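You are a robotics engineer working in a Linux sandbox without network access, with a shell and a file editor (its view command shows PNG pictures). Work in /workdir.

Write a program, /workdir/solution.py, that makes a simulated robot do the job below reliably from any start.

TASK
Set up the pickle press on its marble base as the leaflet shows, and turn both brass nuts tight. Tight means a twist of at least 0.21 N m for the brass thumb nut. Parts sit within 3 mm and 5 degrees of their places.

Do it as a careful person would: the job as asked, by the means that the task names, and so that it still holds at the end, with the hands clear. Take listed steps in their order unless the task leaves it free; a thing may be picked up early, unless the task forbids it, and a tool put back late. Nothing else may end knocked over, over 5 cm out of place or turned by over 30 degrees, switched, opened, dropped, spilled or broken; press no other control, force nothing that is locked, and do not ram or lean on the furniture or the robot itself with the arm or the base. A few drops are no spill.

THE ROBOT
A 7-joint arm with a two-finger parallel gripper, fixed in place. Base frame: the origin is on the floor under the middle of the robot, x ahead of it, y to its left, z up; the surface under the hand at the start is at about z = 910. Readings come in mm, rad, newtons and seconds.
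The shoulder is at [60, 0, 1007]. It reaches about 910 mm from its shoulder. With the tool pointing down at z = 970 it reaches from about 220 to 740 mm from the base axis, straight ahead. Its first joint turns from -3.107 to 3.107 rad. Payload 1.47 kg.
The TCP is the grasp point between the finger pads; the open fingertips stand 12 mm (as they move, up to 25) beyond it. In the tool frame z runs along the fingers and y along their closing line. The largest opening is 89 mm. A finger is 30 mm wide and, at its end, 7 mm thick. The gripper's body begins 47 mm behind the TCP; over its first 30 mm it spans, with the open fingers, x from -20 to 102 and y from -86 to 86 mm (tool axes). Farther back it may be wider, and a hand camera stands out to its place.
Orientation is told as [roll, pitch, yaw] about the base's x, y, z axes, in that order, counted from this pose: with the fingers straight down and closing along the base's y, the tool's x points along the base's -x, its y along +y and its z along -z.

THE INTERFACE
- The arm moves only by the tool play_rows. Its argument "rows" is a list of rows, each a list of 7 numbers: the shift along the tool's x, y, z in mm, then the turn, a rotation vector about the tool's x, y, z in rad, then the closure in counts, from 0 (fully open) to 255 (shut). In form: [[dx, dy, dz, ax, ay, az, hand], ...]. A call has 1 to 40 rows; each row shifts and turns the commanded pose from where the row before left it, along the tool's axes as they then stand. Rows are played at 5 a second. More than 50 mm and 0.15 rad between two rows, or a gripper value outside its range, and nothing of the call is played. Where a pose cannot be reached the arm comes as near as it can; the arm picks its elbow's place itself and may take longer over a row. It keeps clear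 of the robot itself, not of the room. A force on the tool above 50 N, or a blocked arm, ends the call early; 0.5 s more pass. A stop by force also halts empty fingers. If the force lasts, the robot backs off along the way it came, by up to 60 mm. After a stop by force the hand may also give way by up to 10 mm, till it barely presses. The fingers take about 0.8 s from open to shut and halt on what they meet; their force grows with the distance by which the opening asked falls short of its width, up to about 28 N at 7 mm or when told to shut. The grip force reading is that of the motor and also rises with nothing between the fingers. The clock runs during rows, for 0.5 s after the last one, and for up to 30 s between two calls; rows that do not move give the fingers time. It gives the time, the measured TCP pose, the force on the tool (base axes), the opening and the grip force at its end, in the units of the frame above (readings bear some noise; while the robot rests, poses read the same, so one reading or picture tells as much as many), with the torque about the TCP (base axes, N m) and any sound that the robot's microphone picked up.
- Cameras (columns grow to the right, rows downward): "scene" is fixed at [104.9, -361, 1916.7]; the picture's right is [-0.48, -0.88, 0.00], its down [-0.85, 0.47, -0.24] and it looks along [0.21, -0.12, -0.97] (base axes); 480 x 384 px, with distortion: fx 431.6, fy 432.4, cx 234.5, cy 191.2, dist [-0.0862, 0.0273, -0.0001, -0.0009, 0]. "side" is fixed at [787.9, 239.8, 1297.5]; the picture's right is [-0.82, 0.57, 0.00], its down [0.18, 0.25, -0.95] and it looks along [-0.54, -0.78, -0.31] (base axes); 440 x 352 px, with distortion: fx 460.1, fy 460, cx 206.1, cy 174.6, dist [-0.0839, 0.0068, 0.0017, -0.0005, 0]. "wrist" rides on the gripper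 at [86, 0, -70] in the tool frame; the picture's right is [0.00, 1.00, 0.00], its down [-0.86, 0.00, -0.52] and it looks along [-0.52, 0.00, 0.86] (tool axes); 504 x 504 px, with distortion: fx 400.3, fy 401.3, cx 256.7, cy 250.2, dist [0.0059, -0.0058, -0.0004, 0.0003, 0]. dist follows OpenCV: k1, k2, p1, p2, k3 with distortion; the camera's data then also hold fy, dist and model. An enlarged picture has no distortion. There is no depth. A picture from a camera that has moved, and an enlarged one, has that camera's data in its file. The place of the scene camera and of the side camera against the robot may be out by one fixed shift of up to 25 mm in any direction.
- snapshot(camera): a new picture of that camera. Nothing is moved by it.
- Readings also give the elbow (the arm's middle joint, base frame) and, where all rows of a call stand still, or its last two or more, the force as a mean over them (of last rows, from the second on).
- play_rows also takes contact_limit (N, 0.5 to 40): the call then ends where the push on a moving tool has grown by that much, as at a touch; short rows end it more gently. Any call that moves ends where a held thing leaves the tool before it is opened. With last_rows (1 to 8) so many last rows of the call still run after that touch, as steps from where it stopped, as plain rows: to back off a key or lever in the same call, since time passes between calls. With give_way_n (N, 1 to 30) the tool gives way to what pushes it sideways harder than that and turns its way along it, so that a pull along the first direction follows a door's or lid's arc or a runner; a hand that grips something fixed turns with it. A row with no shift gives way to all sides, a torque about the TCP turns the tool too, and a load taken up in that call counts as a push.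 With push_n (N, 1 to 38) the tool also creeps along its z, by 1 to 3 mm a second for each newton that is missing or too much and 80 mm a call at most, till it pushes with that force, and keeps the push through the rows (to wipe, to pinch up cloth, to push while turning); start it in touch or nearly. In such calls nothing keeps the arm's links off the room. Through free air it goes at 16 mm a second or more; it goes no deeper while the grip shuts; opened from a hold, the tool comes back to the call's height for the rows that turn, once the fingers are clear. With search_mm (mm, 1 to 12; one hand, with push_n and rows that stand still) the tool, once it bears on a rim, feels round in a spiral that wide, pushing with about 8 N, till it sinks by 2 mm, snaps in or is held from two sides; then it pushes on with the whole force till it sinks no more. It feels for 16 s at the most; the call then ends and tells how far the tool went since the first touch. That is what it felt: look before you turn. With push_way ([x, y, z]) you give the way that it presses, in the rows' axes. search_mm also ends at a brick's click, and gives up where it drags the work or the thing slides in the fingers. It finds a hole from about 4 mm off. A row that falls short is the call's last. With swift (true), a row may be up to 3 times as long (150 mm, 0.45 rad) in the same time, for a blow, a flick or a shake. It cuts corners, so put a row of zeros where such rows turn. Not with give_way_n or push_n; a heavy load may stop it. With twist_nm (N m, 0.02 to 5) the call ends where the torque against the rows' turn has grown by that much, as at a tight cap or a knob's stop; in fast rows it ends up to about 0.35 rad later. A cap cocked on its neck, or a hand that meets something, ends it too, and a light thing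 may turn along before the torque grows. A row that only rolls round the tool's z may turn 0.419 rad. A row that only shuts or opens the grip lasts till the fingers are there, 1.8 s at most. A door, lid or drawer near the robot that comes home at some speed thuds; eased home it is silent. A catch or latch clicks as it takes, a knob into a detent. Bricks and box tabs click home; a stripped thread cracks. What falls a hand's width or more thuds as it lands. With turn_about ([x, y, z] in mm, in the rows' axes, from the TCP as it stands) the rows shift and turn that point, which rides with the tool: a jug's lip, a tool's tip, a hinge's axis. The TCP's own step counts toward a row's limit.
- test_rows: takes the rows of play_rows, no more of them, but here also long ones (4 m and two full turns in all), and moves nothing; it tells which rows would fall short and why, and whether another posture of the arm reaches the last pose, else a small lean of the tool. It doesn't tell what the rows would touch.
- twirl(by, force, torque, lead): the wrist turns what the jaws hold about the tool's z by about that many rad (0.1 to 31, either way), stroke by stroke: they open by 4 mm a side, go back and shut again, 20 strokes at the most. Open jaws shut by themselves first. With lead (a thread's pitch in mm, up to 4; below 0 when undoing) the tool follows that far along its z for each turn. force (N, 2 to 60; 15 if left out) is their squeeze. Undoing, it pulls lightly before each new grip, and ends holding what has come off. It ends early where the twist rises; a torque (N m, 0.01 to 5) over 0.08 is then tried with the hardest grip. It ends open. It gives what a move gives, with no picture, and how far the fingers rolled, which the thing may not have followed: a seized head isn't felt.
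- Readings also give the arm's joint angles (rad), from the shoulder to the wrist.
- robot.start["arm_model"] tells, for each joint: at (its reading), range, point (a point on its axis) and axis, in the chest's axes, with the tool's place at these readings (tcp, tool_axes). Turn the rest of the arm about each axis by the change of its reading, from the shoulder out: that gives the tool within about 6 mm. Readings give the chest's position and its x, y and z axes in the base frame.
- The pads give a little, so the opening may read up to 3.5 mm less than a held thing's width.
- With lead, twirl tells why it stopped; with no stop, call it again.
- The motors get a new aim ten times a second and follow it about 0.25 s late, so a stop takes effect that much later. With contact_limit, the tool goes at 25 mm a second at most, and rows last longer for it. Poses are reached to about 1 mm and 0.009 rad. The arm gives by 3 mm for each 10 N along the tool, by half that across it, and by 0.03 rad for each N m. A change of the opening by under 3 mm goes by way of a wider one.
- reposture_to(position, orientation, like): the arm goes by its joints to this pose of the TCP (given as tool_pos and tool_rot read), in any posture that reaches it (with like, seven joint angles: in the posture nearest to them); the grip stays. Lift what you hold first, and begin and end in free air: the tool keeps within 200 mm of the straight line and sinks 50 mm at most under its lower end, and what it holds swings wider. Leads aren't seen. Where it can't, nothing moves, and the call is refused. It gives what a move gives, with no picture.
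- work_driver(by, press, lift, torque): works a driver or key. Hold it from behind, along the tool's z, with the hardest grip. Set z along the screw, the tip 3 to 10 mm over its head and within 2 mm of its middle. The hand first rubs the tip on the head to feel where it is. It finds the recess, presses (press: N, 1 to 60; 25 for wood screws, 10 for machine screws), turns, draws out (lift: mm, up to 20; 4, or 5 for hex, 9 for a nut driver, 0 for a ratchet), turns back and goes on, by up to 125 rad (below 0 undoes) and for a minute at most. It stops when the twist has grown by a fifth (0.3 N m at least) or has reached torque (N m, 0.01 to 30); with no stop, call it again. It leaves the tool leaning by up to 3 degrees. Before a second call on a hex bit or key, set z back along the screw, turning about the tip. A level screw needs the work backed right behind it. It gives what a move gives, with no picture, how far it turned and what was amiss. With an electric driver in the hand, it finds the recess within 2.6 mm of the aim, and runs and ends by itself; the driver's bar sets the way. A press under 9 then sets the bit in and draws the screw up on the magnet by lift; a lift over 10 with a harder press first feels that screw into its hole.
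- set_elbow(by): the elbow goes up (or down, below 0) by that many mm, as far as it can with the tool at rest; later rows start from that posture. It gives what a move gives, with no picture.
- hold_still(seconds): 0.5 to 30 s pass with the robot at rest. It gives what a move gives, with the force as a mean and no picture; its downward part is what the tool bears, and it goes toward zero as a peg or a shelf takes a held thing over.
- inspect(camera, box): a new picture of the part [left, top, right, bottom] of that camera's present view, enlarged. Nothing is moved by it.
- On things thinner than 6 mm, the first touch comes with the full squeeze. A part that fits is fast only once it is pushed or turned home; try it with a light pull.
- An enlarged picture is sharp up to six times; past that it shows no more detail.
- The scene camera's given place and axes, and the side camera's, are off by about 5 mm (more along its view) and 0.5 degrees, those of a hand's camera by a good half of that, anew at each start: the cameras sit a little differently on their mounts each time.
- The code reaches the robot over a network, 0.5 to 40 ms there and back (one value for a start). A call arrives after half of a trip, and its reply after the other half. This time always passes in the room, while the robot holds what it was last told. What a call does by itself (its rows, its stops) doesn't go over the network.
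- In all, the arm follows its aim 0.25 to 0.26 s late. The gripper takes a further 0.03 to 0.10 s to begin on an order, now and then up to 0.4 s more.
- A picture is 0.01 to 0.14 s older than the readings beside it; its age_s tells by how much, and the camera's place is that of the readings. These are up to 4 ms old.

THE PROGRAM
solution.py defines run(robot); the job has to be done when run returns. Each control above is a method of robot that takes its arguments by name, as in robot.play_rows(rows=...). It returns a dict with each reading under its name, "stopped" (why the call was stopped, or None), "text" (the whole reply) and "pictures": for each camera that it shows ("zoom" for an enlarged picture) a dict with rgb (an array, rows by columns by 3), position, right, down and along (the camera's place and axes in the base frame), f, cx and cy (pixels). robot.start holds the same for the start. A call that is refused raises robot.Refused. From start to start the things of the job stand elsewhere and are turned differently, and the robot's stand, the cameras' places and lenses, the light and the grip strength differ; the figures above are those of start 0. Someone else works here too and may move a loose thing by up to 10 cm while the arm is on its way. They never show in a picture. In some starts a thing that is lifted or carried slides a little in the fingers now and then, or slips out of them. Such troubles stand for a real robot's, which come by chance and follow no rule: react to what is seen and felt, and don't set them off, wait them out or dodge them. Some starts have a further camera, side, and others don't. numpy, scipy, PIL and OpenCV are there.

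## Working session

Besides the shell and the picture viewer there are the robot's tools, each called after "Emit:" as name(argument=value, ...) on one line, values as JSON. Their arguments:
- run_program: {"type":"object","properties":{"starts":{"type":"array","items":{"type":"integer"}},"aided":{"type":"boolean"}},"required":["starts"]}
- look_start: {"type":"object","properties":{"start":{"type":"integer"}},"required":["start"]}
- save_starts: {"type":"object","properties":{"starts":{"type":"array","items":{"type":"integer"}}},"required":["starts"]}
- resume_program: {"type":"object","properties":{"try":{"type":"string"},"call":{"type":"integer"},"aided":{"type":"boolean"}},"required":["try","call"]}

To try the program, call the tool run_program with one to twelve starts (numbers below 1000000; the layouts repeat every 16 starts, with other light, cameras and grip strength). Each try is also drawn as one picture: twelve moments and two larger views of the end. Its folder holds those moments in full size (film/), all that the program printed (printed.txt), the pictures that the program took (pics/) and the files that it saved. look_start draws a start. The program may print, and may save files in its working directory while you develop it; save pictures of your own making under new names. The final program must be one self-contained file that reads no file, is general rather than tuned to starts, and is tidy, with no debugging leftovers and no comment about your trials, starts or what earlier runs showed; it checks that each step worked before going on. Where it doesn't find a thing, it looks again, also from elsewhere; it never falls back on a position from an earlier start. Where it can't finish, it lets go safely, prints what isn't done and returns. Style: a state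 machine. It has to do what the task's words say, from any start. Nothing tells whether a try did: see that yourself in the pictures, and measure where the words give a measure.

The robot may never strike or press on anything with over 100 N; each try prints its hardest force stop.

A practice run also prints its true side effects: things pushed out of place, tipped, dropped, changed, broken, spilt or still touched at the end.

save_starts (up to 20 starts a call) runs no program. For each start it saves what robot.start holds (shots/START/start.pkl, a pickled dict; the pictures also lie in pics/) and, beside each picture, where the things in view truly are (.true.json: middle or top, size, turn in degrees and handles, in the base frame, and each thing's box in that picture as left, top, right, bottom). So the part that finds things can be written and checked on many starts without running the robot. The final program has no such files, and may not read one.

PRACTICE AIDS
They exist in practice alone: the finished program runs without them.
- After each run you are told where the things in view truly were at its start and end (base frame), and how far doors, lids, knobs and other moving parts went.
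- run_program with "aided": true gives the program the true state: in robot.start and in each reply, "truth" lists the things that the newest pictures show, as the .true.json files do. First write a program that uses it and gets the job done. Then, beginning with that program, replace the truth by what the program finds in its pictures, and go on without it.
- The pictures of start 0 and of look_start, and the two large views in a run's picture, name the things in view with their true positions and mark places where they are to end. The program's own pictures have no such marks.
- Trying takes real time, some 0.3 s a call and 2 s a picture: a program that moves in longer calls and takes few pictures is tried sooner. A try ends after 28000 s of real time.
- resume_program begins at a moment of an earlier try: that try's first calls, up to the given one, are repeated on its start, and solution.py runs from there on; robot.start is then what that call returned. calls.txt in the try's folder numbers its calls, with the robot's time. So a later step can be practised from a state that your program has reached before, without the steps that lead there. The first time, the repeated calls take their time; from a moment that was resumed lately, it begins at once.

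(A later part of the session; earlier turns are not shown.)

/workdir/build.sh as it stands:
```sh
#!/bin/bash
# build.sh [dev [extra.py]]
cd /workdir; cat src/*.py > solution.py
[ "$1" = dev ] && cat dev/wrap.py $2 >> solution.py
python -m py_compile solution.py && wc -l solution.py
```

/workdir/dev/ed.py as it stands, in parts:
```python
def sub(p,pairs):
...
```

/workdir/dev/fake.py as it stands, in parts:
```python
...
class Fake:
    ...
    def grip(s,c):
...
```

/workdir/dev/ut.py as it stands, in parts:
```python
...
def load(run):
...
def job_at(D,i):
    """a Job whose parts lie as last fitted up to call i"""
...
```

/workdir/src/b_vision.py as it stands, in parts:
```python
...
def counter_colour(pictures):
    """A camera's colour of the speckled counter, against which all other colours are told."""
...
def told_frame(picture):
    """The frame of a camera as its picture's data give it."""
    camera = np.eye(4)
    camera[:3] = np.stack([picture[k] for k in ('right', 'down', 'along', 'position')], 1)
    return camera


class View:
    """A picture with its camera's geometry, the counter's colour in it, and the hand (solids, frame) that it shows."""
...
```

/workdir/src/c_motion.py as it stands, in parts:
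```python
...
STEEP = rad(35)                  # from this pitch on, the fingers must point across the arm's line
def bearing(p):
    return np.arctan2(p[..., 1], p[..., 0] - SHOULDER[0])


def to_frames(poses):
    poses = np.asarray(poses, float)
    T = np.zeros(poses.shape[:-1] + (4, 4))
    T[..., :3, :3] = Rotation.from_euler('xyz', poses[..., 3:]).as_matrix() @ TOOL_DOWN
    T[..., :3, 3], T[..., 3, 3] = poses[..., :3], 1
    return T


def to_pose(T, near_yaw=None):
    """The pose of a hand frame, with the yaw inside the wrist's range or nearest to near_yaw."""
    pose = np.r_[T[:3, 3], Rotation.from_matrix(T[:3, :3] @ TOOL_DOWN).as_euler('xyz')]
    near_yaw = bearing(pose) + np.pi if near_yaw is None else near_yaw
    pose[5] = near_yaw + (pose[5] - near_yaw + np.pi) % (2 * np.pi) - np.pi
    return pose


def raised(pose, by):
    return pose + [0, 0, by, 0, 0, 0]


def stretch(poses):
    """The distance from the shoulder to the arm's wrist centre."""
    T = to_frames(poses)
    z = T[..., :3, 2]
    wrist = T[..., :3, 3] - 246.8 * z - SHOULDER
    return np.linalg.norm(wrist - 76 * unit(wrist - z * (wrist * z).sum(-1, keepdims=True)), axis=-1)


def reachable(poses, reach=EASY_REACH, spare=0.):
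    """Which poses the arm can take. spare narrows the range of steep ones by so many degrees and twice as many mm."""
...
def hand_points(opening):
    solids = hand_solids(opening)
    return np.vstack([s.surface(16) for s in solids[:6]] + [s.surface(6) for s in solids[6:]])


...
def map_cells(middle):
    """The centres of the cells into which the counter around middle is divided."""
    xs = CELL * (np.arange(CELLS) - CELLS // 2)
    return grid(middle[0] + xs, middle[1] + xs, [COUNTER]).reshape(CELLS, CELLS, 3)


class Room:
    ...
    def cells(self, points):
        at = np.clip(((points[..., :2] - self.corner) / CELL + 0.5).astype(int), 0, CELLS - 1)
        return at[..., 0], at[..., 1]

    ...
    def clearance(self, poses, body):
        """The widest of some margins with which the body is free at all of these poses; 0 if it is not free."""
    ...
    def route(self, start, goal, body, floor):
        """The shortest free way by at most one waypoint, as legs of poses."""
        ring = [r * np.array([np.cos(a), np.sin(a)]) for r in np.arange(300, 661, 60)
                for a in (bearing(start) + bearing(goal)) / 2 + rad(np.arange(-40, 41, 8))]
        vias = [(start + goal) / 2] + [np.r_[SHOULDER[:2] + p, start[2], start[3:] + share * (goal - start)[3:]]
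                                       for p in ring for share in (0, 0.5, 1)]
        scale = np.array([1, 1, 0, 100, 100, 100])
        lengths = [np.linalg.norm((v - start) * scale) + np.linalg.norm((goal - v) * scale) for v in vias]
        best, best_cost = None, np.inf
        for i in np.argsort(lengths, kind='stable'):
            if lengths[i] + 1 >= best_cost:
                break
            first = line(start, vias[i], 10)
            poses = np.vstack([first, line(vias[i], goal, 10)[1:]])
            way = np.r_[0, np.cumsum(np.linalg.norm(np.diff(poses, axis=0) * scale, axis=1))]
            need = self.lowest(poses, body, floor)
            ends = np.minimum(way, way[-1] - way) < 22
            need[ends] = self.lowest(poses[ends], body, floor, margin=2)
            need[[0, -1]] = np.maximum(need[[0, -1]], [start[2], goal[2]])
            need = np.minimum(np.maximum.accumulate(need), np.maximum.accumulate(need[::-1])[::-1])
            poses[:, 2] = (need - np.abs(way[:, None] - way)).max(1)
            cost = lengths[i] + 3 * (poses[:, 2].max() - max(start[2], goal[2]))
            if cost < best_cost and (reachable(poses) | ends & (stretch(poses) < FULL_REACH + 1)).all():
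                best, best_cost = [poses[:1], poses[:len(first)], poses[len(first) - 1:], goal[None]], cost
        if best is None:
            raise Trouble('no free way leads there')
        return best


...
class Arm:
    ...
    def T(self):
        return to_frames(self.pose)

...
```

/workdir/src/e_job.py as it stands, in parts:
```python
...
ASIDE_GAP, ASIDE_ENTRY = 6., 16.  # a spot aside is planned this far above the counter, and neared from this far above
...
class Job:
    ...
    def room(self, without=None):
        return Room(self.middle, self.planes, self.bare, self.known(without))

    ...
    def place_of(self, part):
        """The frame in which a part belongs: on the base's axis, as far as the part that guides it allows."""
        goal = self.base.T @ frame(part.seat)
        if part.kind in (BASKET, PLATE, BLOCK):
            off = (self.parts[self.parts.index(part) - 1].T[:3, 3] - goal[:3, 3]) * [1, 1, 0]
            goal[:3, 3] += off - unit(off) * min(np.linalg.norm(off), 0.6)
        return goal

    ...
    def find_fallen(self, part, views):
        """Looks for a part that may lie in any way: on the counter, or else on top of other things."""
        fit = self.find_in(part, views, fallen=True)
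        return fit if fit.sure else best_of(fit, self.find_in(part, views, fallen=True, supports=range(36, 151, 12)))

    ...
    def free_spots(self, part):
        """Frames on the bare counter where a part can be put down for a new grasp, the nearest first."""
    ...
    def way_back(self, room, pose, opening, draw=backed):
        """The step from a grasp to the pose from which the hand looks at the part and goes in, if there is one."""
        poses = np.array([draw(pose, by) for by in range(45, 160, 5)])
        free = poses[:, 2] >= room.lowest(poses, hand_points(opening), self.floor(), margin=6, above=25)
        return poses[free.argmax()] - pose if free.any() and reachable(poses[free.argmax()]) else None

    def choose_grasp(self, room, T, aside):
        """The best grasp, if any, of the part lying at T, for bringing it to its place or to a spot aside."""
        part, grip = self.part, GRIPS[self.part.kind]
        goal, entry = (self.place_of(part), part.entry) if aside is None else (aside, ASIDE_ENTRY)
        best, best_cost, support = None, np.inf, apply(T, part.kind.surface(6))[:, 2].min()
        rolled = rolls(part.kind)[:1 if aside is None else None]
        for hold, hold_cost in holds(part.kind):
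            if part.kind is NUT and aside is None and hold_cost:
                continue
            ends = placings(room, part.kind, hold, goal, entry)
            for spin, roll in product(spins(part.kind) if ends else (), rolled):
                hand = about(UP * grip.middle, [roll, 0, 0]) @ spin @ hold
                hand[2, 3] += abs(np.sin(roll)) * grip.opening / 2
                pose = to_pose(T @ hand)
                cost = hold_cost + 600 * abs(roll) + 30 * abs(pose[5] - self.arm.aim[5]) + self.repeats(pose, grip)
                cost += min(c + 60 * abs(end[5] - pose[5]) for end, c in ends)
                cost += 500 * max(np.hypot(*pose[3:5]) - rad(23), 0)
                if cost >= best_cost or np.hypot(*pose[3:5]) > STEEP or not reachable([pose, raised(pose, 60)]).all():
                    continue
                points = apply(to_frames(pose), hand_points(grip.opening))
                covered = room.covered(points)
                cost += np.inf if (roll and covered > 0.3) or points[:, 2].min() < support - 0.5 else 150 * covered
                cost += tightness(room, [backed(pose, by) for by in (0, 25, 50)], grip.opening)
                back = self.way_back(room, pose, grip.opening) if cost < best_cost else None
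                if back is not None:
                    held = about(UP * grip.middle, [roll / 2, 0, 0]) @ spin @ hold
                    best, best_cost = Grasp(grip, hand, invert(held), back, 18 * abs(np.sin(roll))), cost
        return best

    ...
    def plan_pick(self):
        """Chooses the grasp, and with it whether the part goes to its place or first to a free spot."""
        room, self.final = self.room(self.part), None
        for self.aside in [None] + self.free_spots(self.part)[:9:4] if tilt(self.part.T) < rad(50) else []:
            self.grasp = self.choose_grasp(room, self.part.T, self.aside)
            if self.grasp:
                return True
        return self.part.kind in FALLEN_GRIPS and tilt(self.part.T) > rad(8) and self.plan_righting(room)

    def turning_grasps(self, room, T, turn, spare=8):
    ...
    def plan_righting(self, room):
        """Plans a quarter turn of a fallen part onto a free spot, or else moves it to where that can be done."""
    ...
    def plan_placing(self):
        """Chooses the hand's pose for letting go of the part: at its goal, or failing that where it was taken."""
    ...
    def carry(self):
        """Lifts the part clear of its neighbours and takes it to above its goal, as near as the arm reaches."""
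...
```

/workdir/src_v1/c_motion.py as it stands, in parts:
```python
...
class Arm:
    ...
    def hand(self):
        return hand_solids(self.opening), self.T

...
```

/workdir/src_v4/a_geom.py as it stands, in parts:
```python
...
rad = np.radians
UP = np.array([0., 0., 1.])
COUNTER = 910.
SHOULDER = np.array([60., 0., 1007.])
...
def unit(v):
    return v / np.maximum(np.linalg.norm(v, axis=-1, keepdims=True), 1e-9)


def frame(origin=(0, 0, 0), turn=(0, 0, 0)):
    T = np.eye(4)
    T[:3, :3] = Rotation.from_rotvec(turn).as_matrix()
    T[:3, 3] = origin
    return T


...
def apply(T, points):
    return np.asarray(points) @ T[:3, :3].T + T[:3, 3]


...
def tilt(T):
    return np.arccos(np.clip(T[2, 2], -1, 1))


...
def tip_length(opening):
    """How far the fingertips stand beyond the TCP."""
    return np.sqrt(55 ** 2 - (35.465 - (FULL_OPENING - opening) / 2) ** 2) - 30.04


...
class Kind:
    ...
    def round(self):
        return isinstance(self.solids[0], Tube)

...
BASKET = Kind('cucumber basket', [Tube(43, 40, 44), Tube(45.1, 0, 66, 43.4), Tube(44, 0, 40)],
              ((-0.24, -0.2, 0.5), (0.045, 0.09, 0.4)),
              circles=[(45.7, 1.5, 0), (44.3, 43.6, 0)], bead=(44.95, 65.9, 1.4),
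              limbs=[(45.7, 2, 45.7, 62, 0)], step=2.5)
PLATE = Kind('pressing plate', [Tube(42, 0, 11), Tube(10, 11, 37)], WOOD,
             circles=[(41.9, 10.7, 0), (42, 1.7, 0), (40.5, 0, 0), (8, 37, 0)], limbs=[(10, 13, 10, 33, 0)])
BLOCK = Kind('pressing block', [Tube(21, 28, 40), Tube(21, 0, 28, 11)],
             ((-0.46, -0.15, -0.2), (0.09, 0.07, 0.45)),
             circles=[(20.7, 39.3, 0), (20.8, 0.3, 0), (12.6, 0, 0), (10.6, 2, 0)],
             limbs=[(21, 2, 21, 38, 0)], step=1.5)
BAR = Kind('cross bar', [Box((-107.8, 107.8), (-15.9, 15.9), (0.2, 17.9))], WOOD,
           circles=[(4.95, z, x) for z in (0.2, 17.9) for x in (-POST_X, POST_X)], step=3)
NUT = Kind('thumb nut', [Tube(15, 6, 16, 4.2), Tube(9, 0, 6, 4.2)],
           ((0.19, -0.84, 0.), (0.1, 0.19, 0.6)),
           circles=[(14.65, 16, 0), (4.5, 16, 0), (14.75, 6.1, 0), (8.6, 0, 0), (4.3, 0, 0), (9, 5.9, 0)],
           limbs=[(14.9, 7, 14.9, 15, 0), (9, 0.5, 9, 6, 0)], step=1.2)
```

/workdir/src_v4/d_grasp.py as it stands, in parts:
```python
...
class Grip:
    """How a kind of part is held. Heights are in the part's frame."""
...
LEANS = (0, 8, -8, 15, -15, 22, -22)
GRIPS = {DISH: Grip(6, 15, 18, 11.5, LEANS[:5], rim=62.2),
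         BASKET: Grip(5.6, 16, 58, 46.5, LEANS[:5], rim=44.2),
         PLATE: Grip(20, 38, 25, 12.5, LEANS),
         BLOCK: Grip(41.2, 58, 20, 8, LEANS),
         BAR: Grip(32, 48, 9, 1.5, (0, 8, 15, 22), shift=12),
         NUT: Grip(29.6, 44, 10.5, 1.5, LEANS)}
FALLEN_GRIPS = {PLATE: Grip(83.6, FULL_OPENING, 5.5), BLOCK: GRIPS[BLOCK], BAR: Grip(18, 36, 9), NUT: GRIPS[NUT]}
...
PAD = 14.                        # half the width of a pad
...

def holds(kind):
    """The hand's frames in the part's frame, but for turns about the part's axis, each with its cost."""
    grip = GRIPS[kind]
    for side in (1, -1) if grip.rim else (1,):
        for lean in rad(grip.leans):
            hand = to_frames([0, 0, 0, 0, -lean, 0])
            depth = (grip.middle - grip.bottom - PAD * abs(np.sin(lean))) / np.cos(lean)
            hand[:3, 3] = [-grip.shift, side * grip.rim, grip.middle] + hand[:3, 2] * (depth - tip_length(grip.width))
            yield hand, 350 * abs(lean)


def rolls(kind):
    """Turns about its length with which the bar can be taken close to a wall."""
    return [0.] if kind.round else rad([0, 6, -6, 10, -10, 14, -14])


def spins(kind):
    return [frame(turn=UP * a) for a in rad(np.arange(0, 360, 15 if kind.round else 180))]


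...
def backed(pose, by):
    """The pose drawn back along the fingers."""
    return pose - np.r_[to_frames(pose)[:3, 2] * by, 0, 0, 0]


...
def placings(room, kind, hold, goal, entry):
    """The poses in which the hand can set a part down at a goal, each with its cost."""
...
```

View /tmp/o164.png

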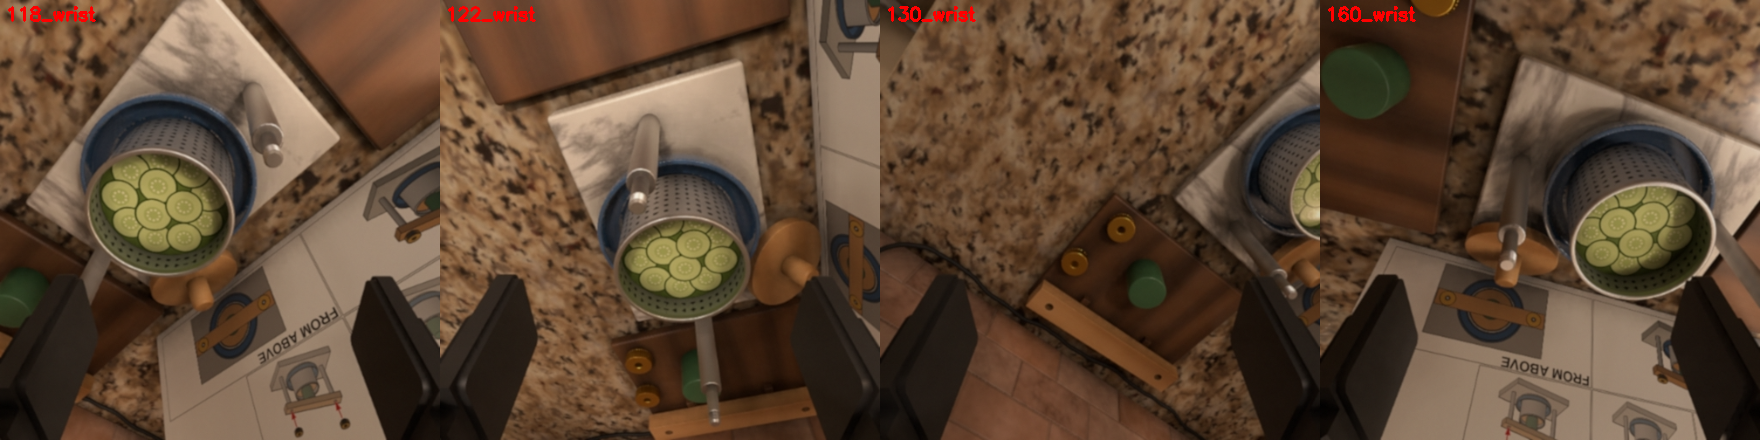

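```bash
cd /workdir && cat dev/ut.py; cat dev/drop.py | head -30; cat runs/042_start164/pics/122_wrist.json | head -c 600; echo; grep -n -m12 -E "plate" runs/040_start132/trace.txt | cut -c1-150
```

```text
import sys,pickle,json,time,glob,os
exec(''.join(open(f).read() for f in sorted(glob.glob('/workdir/src/*.py'))))
np.set_printoptions(precision=2,suppress=True,linewidth=200)
KN={'press base':BASE,'drip dish':DISH,'cucumber basket':BASKET,'wooden pressing plate':PLATE,'green pressing block':BLOCK,'cross bar':BAR,'brass thumb nut':NUT}
def truths(tr):
    return [(KN[t['name']],frame([*t['centre'][:2],t['centre'][2]-KN[t['name']].height/2],[0,0,rad(t['yaw'])]),t) for t in tr or [] if t['name'] in KN]
def overlay(view,items,scale=2,others=()):
    im=cv2.resize(view.rgb[:,:,::-1],None,fx=scale,fy=scale,interpolation=cv2.INTER_CUBIC)
    for k,T in items:
        o=Outline(k,T,view,[(a.solids,b) for a,b in list(items)+list(others) if b is not T])
        for u in view.project(apply(T,o.points)):
            cv2.circle(im,tuple(int(c) for c in np.round((u+.5)*scale-.5)),1,(0,0,255) if k is not NUT else (255,0,0),-1)
    return im
def sheet(name,ims,cols,size):
    ims=[cv2.resize(i,(size,int(size*i.shape[0]/i.shape[1])),interpolation=cv2.INTER_AREA) for i in ims]
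    ims=[np.pad(i,((0,size-i.shape[0]),(0,0),(0,0))) for i in ims]
    while len(ims)%cols: ims.append(np.zeros_like(ims[0]))
    cv2.imwrite(name,np.vstack([np.hstack(ims[i:i+cols]) for i in range(0,len(ims),cols)]))
MOUNT0=np.eye(4); MOUNT0[:3,:3]=CAMERA_AXES; MOUNT0[:3,3]=CAMERA
def hand_at(D,i):
    L=D['log']; j=i
    while not isinstance(L[j][2],dict) or 'tool_pos' not in L[j][2]: j-=1
    q=L[j][2]; return q['width'],to_frames(np.r_[q['tool_pos'],q['tool_rot']])
def survey_ids(D):
    P=pics(D); return P[:next((j for j,i in enumerate(P) if D['log'][i][0]=='inspect' or hand_at(D,i)[0]<80),len(P))]
def load(run):
    D=pickle.load(open(f'/workdir/runs/{run}/log.pkl','rb'))
    if np.shape(D['mount'])!=(4,4):
        f=f'/workdir/runs/{run}/mount.npy'
        if not os.path.exists(f):
            shots=[(D['log'][i][2]['pictures']['wrist'],(None,hand_at(D,i)[1])) for i in survey_ids(D)]
            np.save(f,calibrate(shots,match_pictures([p for p,_ in shots]),MOUNT0))
        D['mount']=np.load(f)
    return D
def view_at(D,i,mount=None):
    r=D['log'][i][2]; p=next(iter(r['pictures'].values())); w,T=hand_at(D,i)
    v=View(p,T@(D['mount'] if mount is None else mount),D['counter'],(hand_solids(float(np.clip(w,0,88.9))),T))
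    v.truth=truths(r.get('truth')); v.T=T; v.width=w; v.picture=p
    return v
def pics(D): return [i for i,(n,k,r) in enumerate(D['log']) if n in('snapshot','inspect')]
class R0:
    def __init__(s,st): s.start=st
def job_at(D,i):
    """a Job whose parts lie as last fitted up to call i"""
    L=D['log']; job=Job(R0(L[0][2])); job.middle,job.planes,job.bare=D['middle'],D['planes'],D['bare']; job.arm.mount,job.arm.counter=D['mount'],D['counter']
    nuts=[]
    for n,what,name,T,e,c in D['fits']:
        if n>i or e<0.6: continue
        ps=[p for p in [job.base]+job.parts if p.kind.name==name]
        p=next((p for p in ps if p.T is None),None) or min(ps,key=lambda p:np.linalg.norm(p.T[:3,3]-T[:3,3])); p.T=T
    for p in job.parts:
        s,u,l=job.misplaced(p,p.T,THREAD_LENGTH*(p.kind is NUT)); p.done=s<3 and abs(u)<3
    job.part=next((p for p in job.parts if not p.done),None)
    job.arm.reading=next(r for n,a,r in L[i::-1] if isinstance(r,dict) and 'tool_pos' in r); job.arm.aim=job.arm.pose
    return job

# ======== development scenario: lets parts fall while they are carried ========
def _main(job):
    rec, arm = job.robot, job.arm
    dice = np.random.default_rng(int(abs(sum(rec.start['tool_pos'])) * 10) + _SALT)
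    todo = {id(p): _N for p in job.parts if p.kind.name.split()[-1] in _WHICH}
    travel, follow_ = job.travel, arm.follow
    def faulty(legs, step=35):
        if not (arm.holding and todo.get(id(job.part)) and step == globals().get("_STEP",28) and job.aside is None):
            return follow_(legs, step)
        todo[id(job.part)] -= 1
        play = arm.play
        def p(poses, **o):
            arm.play = play
            k = int(np.clip(dice.uniform(*_WHEN) * len(poses), 1, len(poses) - 2))
            chunk = np.vstack([arm.aim, poses[:k + 2]]); T = to_frames(chunk)
            wide = round(255 * (1 - (arm.opening + 10) / FULL_OPENING))
            rows = [[*map(float, s[:3, 3]), *map(float, Rotation.from_matrix(s[:3, :3]).as_rotvec()), 255 if i < k else wide]
                    for i, s in enumerate(invert(T[:-1]) @ T[1:])]
            arm.holding = False; rec.w('~~ DROP', job.part.kind.name, 'row', k, 'of', len(poses))
            arm.call('play_rows', rows=rows); arm.aim = chunk[-1]; arm.closure = wide
            raise Lost('it slipped out of the fingers')
        arm.play = p
        follow_(legs, step)
    arm.follow = faulty
    for i in globals().get("_LOST", ()): job.parts[i].T, job.parts[i].dropped, job.parts[i].hint = None, True, arm.pose[:3]
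    if globals().get("_QUICK"): job.screw = lambda: None
    job.run()
{"position": [520.0, -415.2, 1186.6], "right": [0.4905, -0.8715, -0.0028], "down": [-0.7457, -0.4213, 0.5162], "along": [-0.451, -0.2511, -0.8565], "f": 400.3, "cx": 256.7, "cy": 250.2, "fy": 401.3, "dist": [0.0059, -0.0058, -0.0004, 0.0003, 0], "model": "radial", "age_s": 0.046}
28: 32  35.5    find e0.87 c0.84 pressing plate [ 295.4 -679.7  940.4] yaw -0.1 tilt 0.3
38: 32  35.5    pressing plate [ 295.4 -679.7  940.4] yaw -0.0 tilt 0.3
117: 80 139.1 == approach pressing plate
121: 84 145.9    follow e0.92 c0.81 pressing plate [ 295.3 -679.3  940.7] yaw -0.0 tilt 0.3
122: 84 145.9 == take pressing plate
126: 88 150.7    follow e0.91 c0.76 pressing plate [ 295.4 -678.9  940.8] yaw 0.0 tilt 0.2
129: 90 154.2 == carry pressing plate
133: 93 159.9 == set_down pressing plate
134: 93 159.9 == measure_in_hand pressing plate
135: 94 159.9    follow e0.86 c0.71 pressing plate [ 388.9 -501.6 1044.7] yaw -0.0 tilt 0.3
137: 94 159.9 == check_press pressing plate
143: 99 169.3 == measure_in_hand pressing plate
```

```bash
cd /workdir && cat > dev/t24.py <<'E'
exec(open('/workdir/dev/ut.py').read())
from PIL import Image
D=load('040_start132'); job=job_at(D,110)
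job=job_at(D,82)
def pv(n):
    p=json.load(open(f'runs/042_start164/pics/{n}_wrist.json')); p['rgb']=np.array(Image.open(f'runs/042_start164/pics/{n}_wrist.png').convert('RGB'))
    for k in ('position','right','down','along'): p[k]=np.array(p[k])
    return p
P=[pv(n) for n in (118,122,160,163)]
c=counter_colour([pv(n) for n in (127,130,133,137)])
V=[View(p,told_frame(p),c) for p in P]
part=job.parts[2]; print([p.done for p in job.parts], job.planes)
fit=job.find_fallen(part,V); T=fit.T
print(fit.edges,fit.colour,apply(T,UP*18.5),T[:3,2],np.degrees(tilt(T)))
pickle.dump(T,open('/tmp/T164.pkl','wb'))
part.T=T; job.part=part; room=job.room(part)
for n,o in job.planes: print('plane distance',n@apply(T,UP*25)-o)
# any knob grasp: closing line square to the axis
out=[]
for spin,lean in product(rad(np.arange(0,360,10)),rad(np.arange(-60,61,5))):
    g=GRIPS[PLATE]; hand=to_frames([0,0,0,0,-lean,0])
    for dx,up in product((0,-4,4,-8,8),(0,4,8)):
        h=hand.copy(); depth=(g.middle-g.bottom-up-PAD*abs(np.sin(lean))-dx*np.sin(lean))/np.cos(lean)
        h[:3,3]=[0,0,g.middle]+h[:3,2]*(depth-tip_length(g.width))+dx*h[:3,0]
        pose=to_pose(T@frame(turn=UP*spin)@h)
        if np.hypot(*pose[3:5])>rad(50): continue
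        cl=room.clearance([backed(pose,b) for b in (0,25,50)],hand_points(38))
        if cl: out.append((cl,round(np.degrees(lean)),dx,up,np.degrees(pose[3:]).round(),np.degrees(pose[5]-bearing(pose)).round(),stretch(pose).round(),bool(reachable(pose)),round(depth)))
print(len(out),sum(o[-2] for o in out))
for o in sorted([o for o in out if o[-2]],key=lambda o:(-o[0],abs(o[1])))[:14]: print(o)
E
python3 dev/t24.py
```

```text
[np.True_, np.True_, np.False_, np.False_, np.False_, np.False_, np.False_] [(array([-0.67,  0.67,  0.32]), np.float64(-424.70535467488395)), (array([ 0.72,  0.7 , -0.  ]), np.float64(-444.051456930806))]
0.7414939589454134 0.7350675351479474 [ 404.24 -613.68  942.82] [ 0.3  -0.32  0.9 ] 25.90818222766426
plane distance 37.6850618405046
plane distance 304.56196978067965
394 111
(12, 35, 8, 4, array([-14., -13., 286.]), np.float64(346.0), np.float64(618.0), True, -5)
(12, 35, 8, 8, array([-14., -13., 286.]), np.float64(345.0), np.float64(619.0), True, -10)
(12, 40, 4, 4, array([-15., -17., 287.]), np.float64(347.0), np.float64(598.0), True, -4)
(12, 40, 4, 8, array([-15., -17., 287.]), np.float64(347.0), np.float64(599.0), True, -9)
(12, 40, 8, 8, array([-15., -17., 287.]), np.float64(347.0), np.float64(595.0), True, -13)
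(6, 30, 8, 0, array([-14.,  -8., 285.]), np.float64(345.0), np.float64(641.0), True, 2)
(6, 35, 4, 0, array([-14., -13., 286.]), np.float64(346.0), np.float64(621.0), True, 3)
(6, 35, 4, 4, array([-14., -13., 286.]), np.float64(346.0), np.float64(622.0), True, -2)
(6, 35, 4, 8, array([-14., -13., 286.]), np.float64(346.0), np.float64(622.0), True, -7)
(6, 35, 8, 0, array([-14., -13., 286.]), np.float64(346.0), np.float64(617.0), True, 0)
(6, 40, 0, 4, array([-15., -17., 287.]), np.float64(347.0), np.float64(602.0), True, -1)
(6, 40, 0, 8, array([-15., -17., 287.]), np.float64(347.0), np.float64(602.0), True, -6)
(6, 40, -4, 8, array([-15., -17., 287.]), np.float64(347.0), np.float64(606.0), True, -3)
(6, 40, 8, 0, array([-15., -17., 287.]), np.float64(347.0), np.float64(594.0), True, -2)
```

```bash
cd /workdir && cat > dev/t25.py <<'E'
# draws the carrying routes of some runs from above
exec(open('/workdir/dev/ut.py').read())
ims=[]
for run in sys.argv[1:]:
    D=load(run); job=job_at(D,36); M=job.middle; im=np.full((700,700,3),255,np.uint8)
    R=frame(turn=UP*(np.pi/2-bearing(M)))
    def px(p): q=apply(R,np.asarray(p)[...,:3]-M); return np.int32(np.stack([350+q[...,0]*0.95,300-q[...,1]*0.95],-1))
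    room=job.room(); cells=map_cells(M)
    for mask,col in ((~room.bare,(235,235,235)),(room.maps[0]>COUNTER+3,(200,200,200)),(room.maps[0]>COUNTER+100,(120,120,120))):
        for u in px(cells[mask]):
            if 0<=u[0]<699 and 0<=u[1]<699: im[u[1]:u[1]+3,u[0]:u[0]+3]=col
    for k,part in enumerate(job.parts):
        job.part=part; job.arm.holding=False
        if not job.plan_pick(): continue
        g=job.grasp; start=to_pose(part.T@g.hand); job.in_hand=g.in_hand; job.arm.holding=True; job.taken=start
        job.arm.reading=dict(job.arm.reading,width=g.grip.width); job.arm.aim=raised(start,12); legs=[]
        def fol(l,step=35): legs.extend(l); job.arm.aim=l[-1][-1]
        job.arm.follow=fol; job.arm.settle=lambda p=None:None; job.carry()
        P=(to_frames(np.vstack(legs))@g.in_hand)[:,:3,3]; col=[(255,0,0),(0,150,150),(0,0,255),(0,160,0),(0,120,255),(200,0,200),(200,0,200)][k]
        cv2.polylines(im,[px(P)],False,col,2); cv2.putText(im,f'{P[:,2].max()-COUNTER:.0f}',tuple(map(int,px(P[0]))),0,0.6,col,2)
        part.T=job.place_of(part); part.done=True
    cv2.putText(im,run,(5,690),0,0.8,(0,0,0),2); ims.append(im[100:,:])
cv2.imwrite('/tmp/routes.png',cv2.resize(np.vstack([np.hstack(ims[i:i+3]) for i in range(0,len(ims),3)]),None,fx=0.7,fy=0.7,interpolation=cv2.INTER_AREA))
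E
time python3 dev/t25.py 040_start130 040_start132 040_start133 040_start134 040_start140 040_start141
```

```text
real	0m34.192s
user	0m35.546s
sys	0m0.728s
```

View /tmp/routes.png

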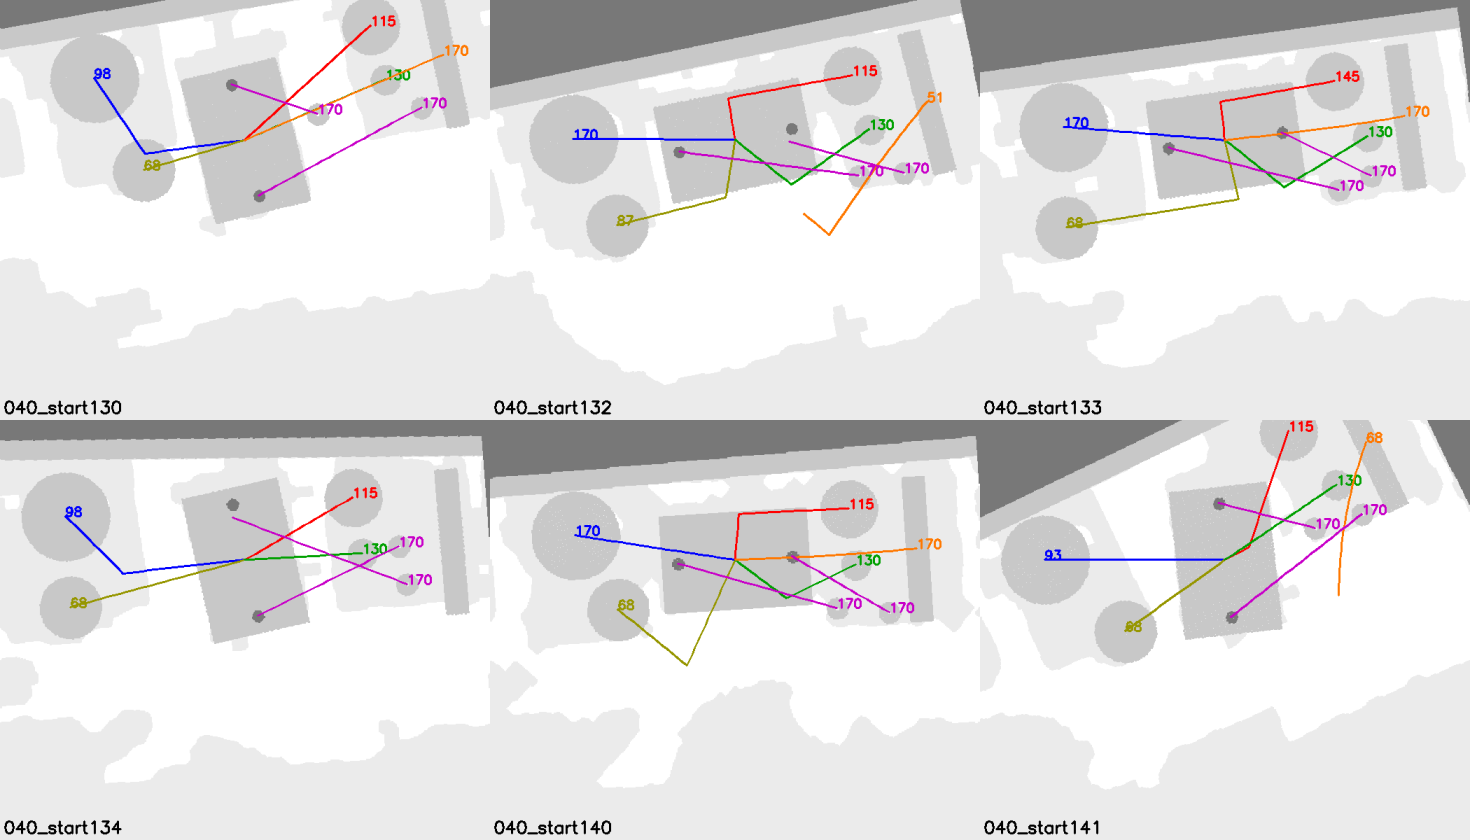

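```bash
cd /workdir && rm -rf src_v5 && cp -r src src_v5 && cat > /tmp/e.py <<'E'
exec(open('dev/ed.py').read())
sub('src/c_motion.py',[
('''"""The shortest free way by at most one waypoint, as legs of poses."""''',
 '''"""The shortest free way by at most one waypoint, as legs of poses. A detour away from the robot counts more."""'''),
('''        lengths = [np.linalg.norm((v - start) * scale) + np.linalg.norm((goal - v) * scale) for v in vias]
''','''        across = unit(np.cross(UP, (goal - start)[:3]))
        away = across * np.sign(across @ (start[:3] - SHOULDER))
        lengths = [np.linalg.norm((v - start) * scale) + np.linalg.norm((goal - v) * scale)
                   + 6 * max(away @ (v - start)[:3], 0) for v in vias]
''')])
sub('src/d_grasp.py',[
('''PLATE: Grip(20, 38, 25, 12.5, LEANS),''','''PLATE: Grip(20, 38, 25, 12.5, LEANS + (30, -30, 38, -38, 45, -45)),'''),
('''BLOCK: Grip(41.2, 58, 20, 8, LEANS),''','''BLOCK: Grip(41.2, 58, 20, 8, LEANS + (30, -30, 38, -38)),'''),
])
sub('src/e_job.py',[
('''            if part.kind is NUT and aside is None and hold_cost:
''','''            if hold_cost >= best_cost or (part.kind is NUT and aside is None and hold_cost):
''')])
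E
python3 /tmp/e.py; awk 'length>120' src/*.py; cat >> dev/t24.py <<'E'
t=time.time(); ok=job.plan_pick(); print('plan',ok,time.time()-t)
if ok:
    pose=to_pose(T@job.grasp.hand); print('take',pose[:3],np.degrees(pose[3:]),np.degrees(pose[5]-bearing(pose)),stretch(pose),job.grasp.back,'aside',None if job.aside is None else job.aside[:3,3],room.clearance([pose],hand_points(38)))
    job.in_hand=job.grasp.in_hand; job.taken=pose; job.plan_placing(); print('final',job.final[:3],np.degrees(job.final[3:]),np.degrees(job.final[5]-bearing(job.final)))
E
python3 dev/t24.py | tail -3; python3 dev/t25.py 040_start130 040_start132 040_start133 040_start134 040_start140 040_start141; python3 -c "
import cv2; im=cv2.imread('/tmp/routes.png'); cv2.imwrite('/tmp/routes.png',cv2.resize(im,None,fx=0.75,fy=0.75,interpolation=cv2.INTER_AREA))"
```

```text
(6, 40, -4, 8, array([-15., -17., 287.]), np.float64(347.0), np.float64(606.0), True, -3)
(6, 40, 8, 0, array([-15., -17., 287.]), np.float64(347.0), np.float64(594.0), True, -2)
plan False 2.294498920440674
```

View /tmp/routes.png

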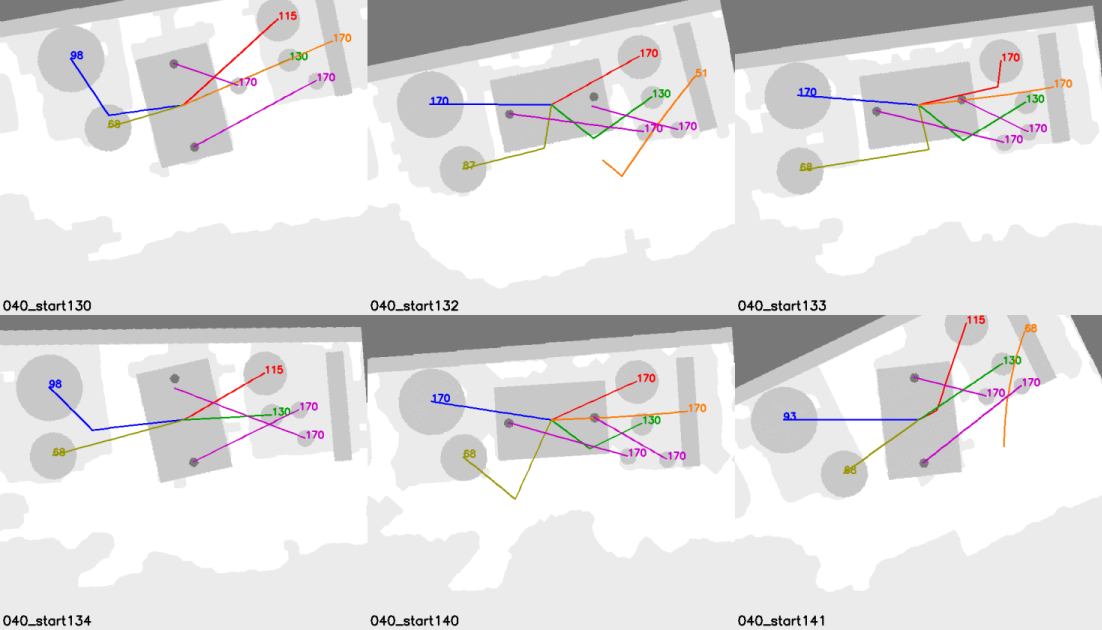

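```bash
cd /workdir && cp src_v5/c_motion.py src/c_motion.py && python3 - <<'E'
s=open('dev/t24.py').read()
a=s.index('# any knob grasp'); b=s.index('t=time.time(); ok=')
s=s[:a]+'''
g=GRIPS[PLATE]; spots=job.free_spots(part)[:9:4]
if len(sys.argv)>1:
  for hold,hc in holds(PLATE):
    if hc<170: continue
    n=[len(placings(room,PLATE,hold,sp,ASIDE_ENTRY)) for sp in spots]
    for a in rad(np.arange(0,360,5)):
        pose=to_pose(T@frame(turn=UP*a)@hold); cl=room.clearance([backed(pose,b) for b in (0,25,50)],hand_points(38))
        if cl and reachable(pose) and np.hypot(*pose[3:5])<STEEP: print(round(np.degrees(to_pose(hold)[4])),round(np.degrees(a)),n,cl,np.degrees(pose[3:5]).round(),round(np.degrees(pose[5]-bearing(pose))),stretch([pose,raised(pose,60)]).round(),job.way_back(room,pose,38))
'''+s[b:]
open('dev/t24.py','w').write(s)
E
python3 dev/t24.py x | tail -n +5
```

```text
-38 280 [13, 19, 19] 2 [-15. -15.] 347 [610. 630.] [ 7.5  14.38 41.98  0.    0.    0.  ]
-45 350 [11, 16, 16] 2 [ 16. -23.] 42 [641. 659.] None
plan False 2.2480714321136475
```

```bash
cd /workdir && cp src_v5/*.py src/ && cat > /tmp/e.py <<'E'
exec(open('dev/ed.py').read())
s=open('src/d_grasp.py').read()
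a,b=s.index('def holds(kind):'),s.index('def rolls(kind):')
s=s[:a]+'''def holds(kind, awkward=False):
    """The hand's frames in the part's frame, but for turns about the part's axis, each with its cost.

    awkward: also those that lean far or pinch beside the pads' middle, for a part in a narrow place.
    """
    grip = GRIPS[kind]
    leans, shifts = (sorted(range(-45, 46, 5), key=abs), (0, 7, -7)) if awkward else (grip.leans, [0])
    for side, lean, shift in product((1, -1) if grip.rim else [1], rad(leans), shifts):
        hand = to_frames([-grip.shift, side * grip.rim, grip.middle, 0, -lean, 0])
        depth = (grip.middle - grip.bottom - PAD * abs(np.sin(lean)) - shift * np.sin(lean)) / np.cos(lean)
        if depth > -1:
            yield hand @ frame([shift, 0, depth - tip_length(grip.width)]), 350 * abs(lean) + 8 * abs(shift)


'''+s[b:]
s=s.replace('''def spins(kind):
    return [frame(turn=UP * a) for a in rad(np.arange(0, 360, 15 if kind.round else 180))]''','''def spins(kind, step=15):
    return [frame(turn=UP * a) for a in rad(np.arange(0, 360, step if kind.round else 180))]''')
open('src/d_grasp.py','w').write(s)
sub('src/e_job.py',[
('def choose_grasp(self, room, T, aside):','def choose_grasp(self, room, T, aside, awkward):'),
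('''        for hold, hold_cost in holds(part.kind):
            if part.kind is NUT and aside is None and hold_cost:
''','''        for hold, hold_cost in holds(part.kind, awkward):
            if hold_cost >= best_cost or (part.kind is NUT and aside is None and hold_cost):
'''),
('product(spins(part.kind) if ends else (), rolled)','product(spins(part.kind, 5 if awkward else 15) if ends else (), rolled)'),
('''        room, self.final = self.room(self.part), None
        for self.aside in [None] + self.free_spots(self.part)[:9:4] if tilt(self.part.T) < rad(50) else []:
            self.grasp = self.choose_grasp(room, self.part.T, self.aside)
            if self.grasp:
                return True
        return self.part.kind in FALLEN_GRIPS and tilt(self.part.T) > rad(8) and self.plan_righting(room)
''','''        part, self.final = self.part, None
        room, spots, askew = self.room(part), self.free_spots(part)[:9:4], tilt(part.T)
        return (askew < rad(50) and self.plan_upright(room, [None] + spots)
                or askew > rad(8) and part.kind in FALLEN_GRIPS and self.plan_righting(room)
                or askew < rad(80) and part.kind.round and self.plan_upright(room, spots, awkward=True))

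    def plan_upright(self, room, spots, awkward=False):
        """Plans to set the part upright on the first of these spots that allows it; None stands for its place."""
        for self.aside in spots:
            self.grasp = self.choose_grasp(room, self.part.T, self.aside, awkward)
            if self.grasp:
                return True
        return False
''')])
E
python3 /tmp/e.py; awk 'length>120' src/*.py; python3 dev/t24.py | tail -n +5
python3 - <<'E'
import glob,numpy as np
A={};B={}
exec(''.join(open(f).read() for f in sorted(glob.glob('/workdir/src/*.py'))),A); exec(''.join(open(f).read() for f in sorted(glob.glob('/workdir/src_v5/*.py'))),B)
for k in 'DISH BASKET PLATE BLOCK BAR NUT'.split():
    a,b=list(A['holds'](A[k])),list(B['holds'](B[k])); print(k,len(a),len(b),max(np.abs(x[0]-y[0]).max()+abs(x[1]-y[1]) for x,y in zip(a,b)),len(list(A['holds'](A[k],True))))
E
```

```text
plan True 8.045777797698975
take [ 408.74 -602.56  970.2 ] [-14.35 -12.59 285.83] 345.76771604530114 618.2437551842047 [ 8.14 12.18 42.55  0.    0.    0.  ] aside [ 241.3  -465.97  916.  ] 6
final [ 243.02 -446.32  956.97] [  0. -35. 265.] 332.7036429932254
DISH 10 10 0.0 82
BASKET 10 10 0.0 106
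PLATE 7 7 0.0 53
BLOCK 7 7 0.0 53
BAR 4 4 0.0 43
NUT 7 7 0.0 47
```

```bash
cd /workdir && ./build.sh dev
```

```text
1839 solution.py
```

Emit:
run_program(starts=[164])

```text
start 164: the program ran to its end; ended at 1887 s after 743 calls; force stops 0; side effects: pp nut2 is still touched; picture: runs/043_start164/film.png
truly, at the start (base frame, mm): press base middle [389.0, -502.0, 985.0], turned -135.0 degrees; drip dish middle [594.0, -370.0, 934.0], turned -135.0 degrees; cucumber basket middle [467.0, -298.0, 955.0], turned -29.0 degrees; wooden pressing plate middle [295.0, -679.0, 940.0], turned -132.0 degrees; green pressing block middle [229.0, -626.0, 942.0], turned -132.0 degrees; cross bar middle [181.0, -707.0, 939.0], turned -42.0 degrees; brass thumb nut middle [204.0, -560.0, 930.0], turned -132.0 degrees; brass thumb nut middle [150.0, -600.0, 930.0], turned -13.0 degrees; blender plug middle [-53.0, -562.0, 1060.0], turned 135.0 degrees; bar board middle [223.0, -661.0, 920.0], turned -132.0 degrees
truly, at the end (base frame, mm): press base middle [389.0, -502.0, 985.0], turned -135.0 degrees; drip dish middle [389.0, -501.0, 946.0], turned -150.0 degrees; cucumber basket middle [389.0, -501.0, 972.0], turned -27.0 degrees; wooden pressing plate middle [389.0, -501.0, 1001.0], turned -132.0 degrees; green pressing block middle [390.0, -502.0, 1014.0], turned -133.0 degrees; cross bar middle [389.0, -503.0, 1044.0], turned 45.0 degrees; brass thumb nut middle [450.0, -441.0, 1061.0], turned 134.0 degrees; brass thumb nut middle [125.0, -105.0, 57.0], turned -122.0 degrees; dish board middle [537.0, -353.0, 916.0], turned -135.0 degrees; pickle press leaflet middle [544.0, -615.0, 1055.0], turned -135.0 degrees
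truly, parts that move: browning dial turns from 0 (shut) to 250 (open) degrees: 0 at the start, 0 to 0 on the way, 0 at the end; bowl cupboard drawer slides from 0 (shut) to 475 (open) mm: 0 at the start, 0 to 0 on the way, 0 at the end; toaster lever slides from 0 (shut) to 48 (open) mm: -0 at the start, -0 to -0 on the way, -0 at the end; blender speed dial turns from 0 (shut) to 120 (open) degrees: 0 at the start, 0 to 0 on the way, 0 at the end
thumb nut: it slipped out of the fingers
thumb nut: it is nowhere to be seen
thumb nut: the hand finds no way to take it
thumb nut: it is nowhere to be seen
thumb nut: the hand finds no way to take it
thumb nut: it is nowhere to be seen
thumb nut: the hand finds no way to take it
thumb nut: it is nowhere to be seen
thumb nut: the hand finds no way to take it
thumb nut: it is nowhere to be seen
thumb nut: the hand finds no way to take it
thumb nut: it is nowhere to be seen
thumb nut: the hand finds no way to take it
thumb nut: it is nowhere to be seen
thumb nut: the hand finds no way to take it
thumb nut: it is nowhere to be seen
Not done: thumb nut
```

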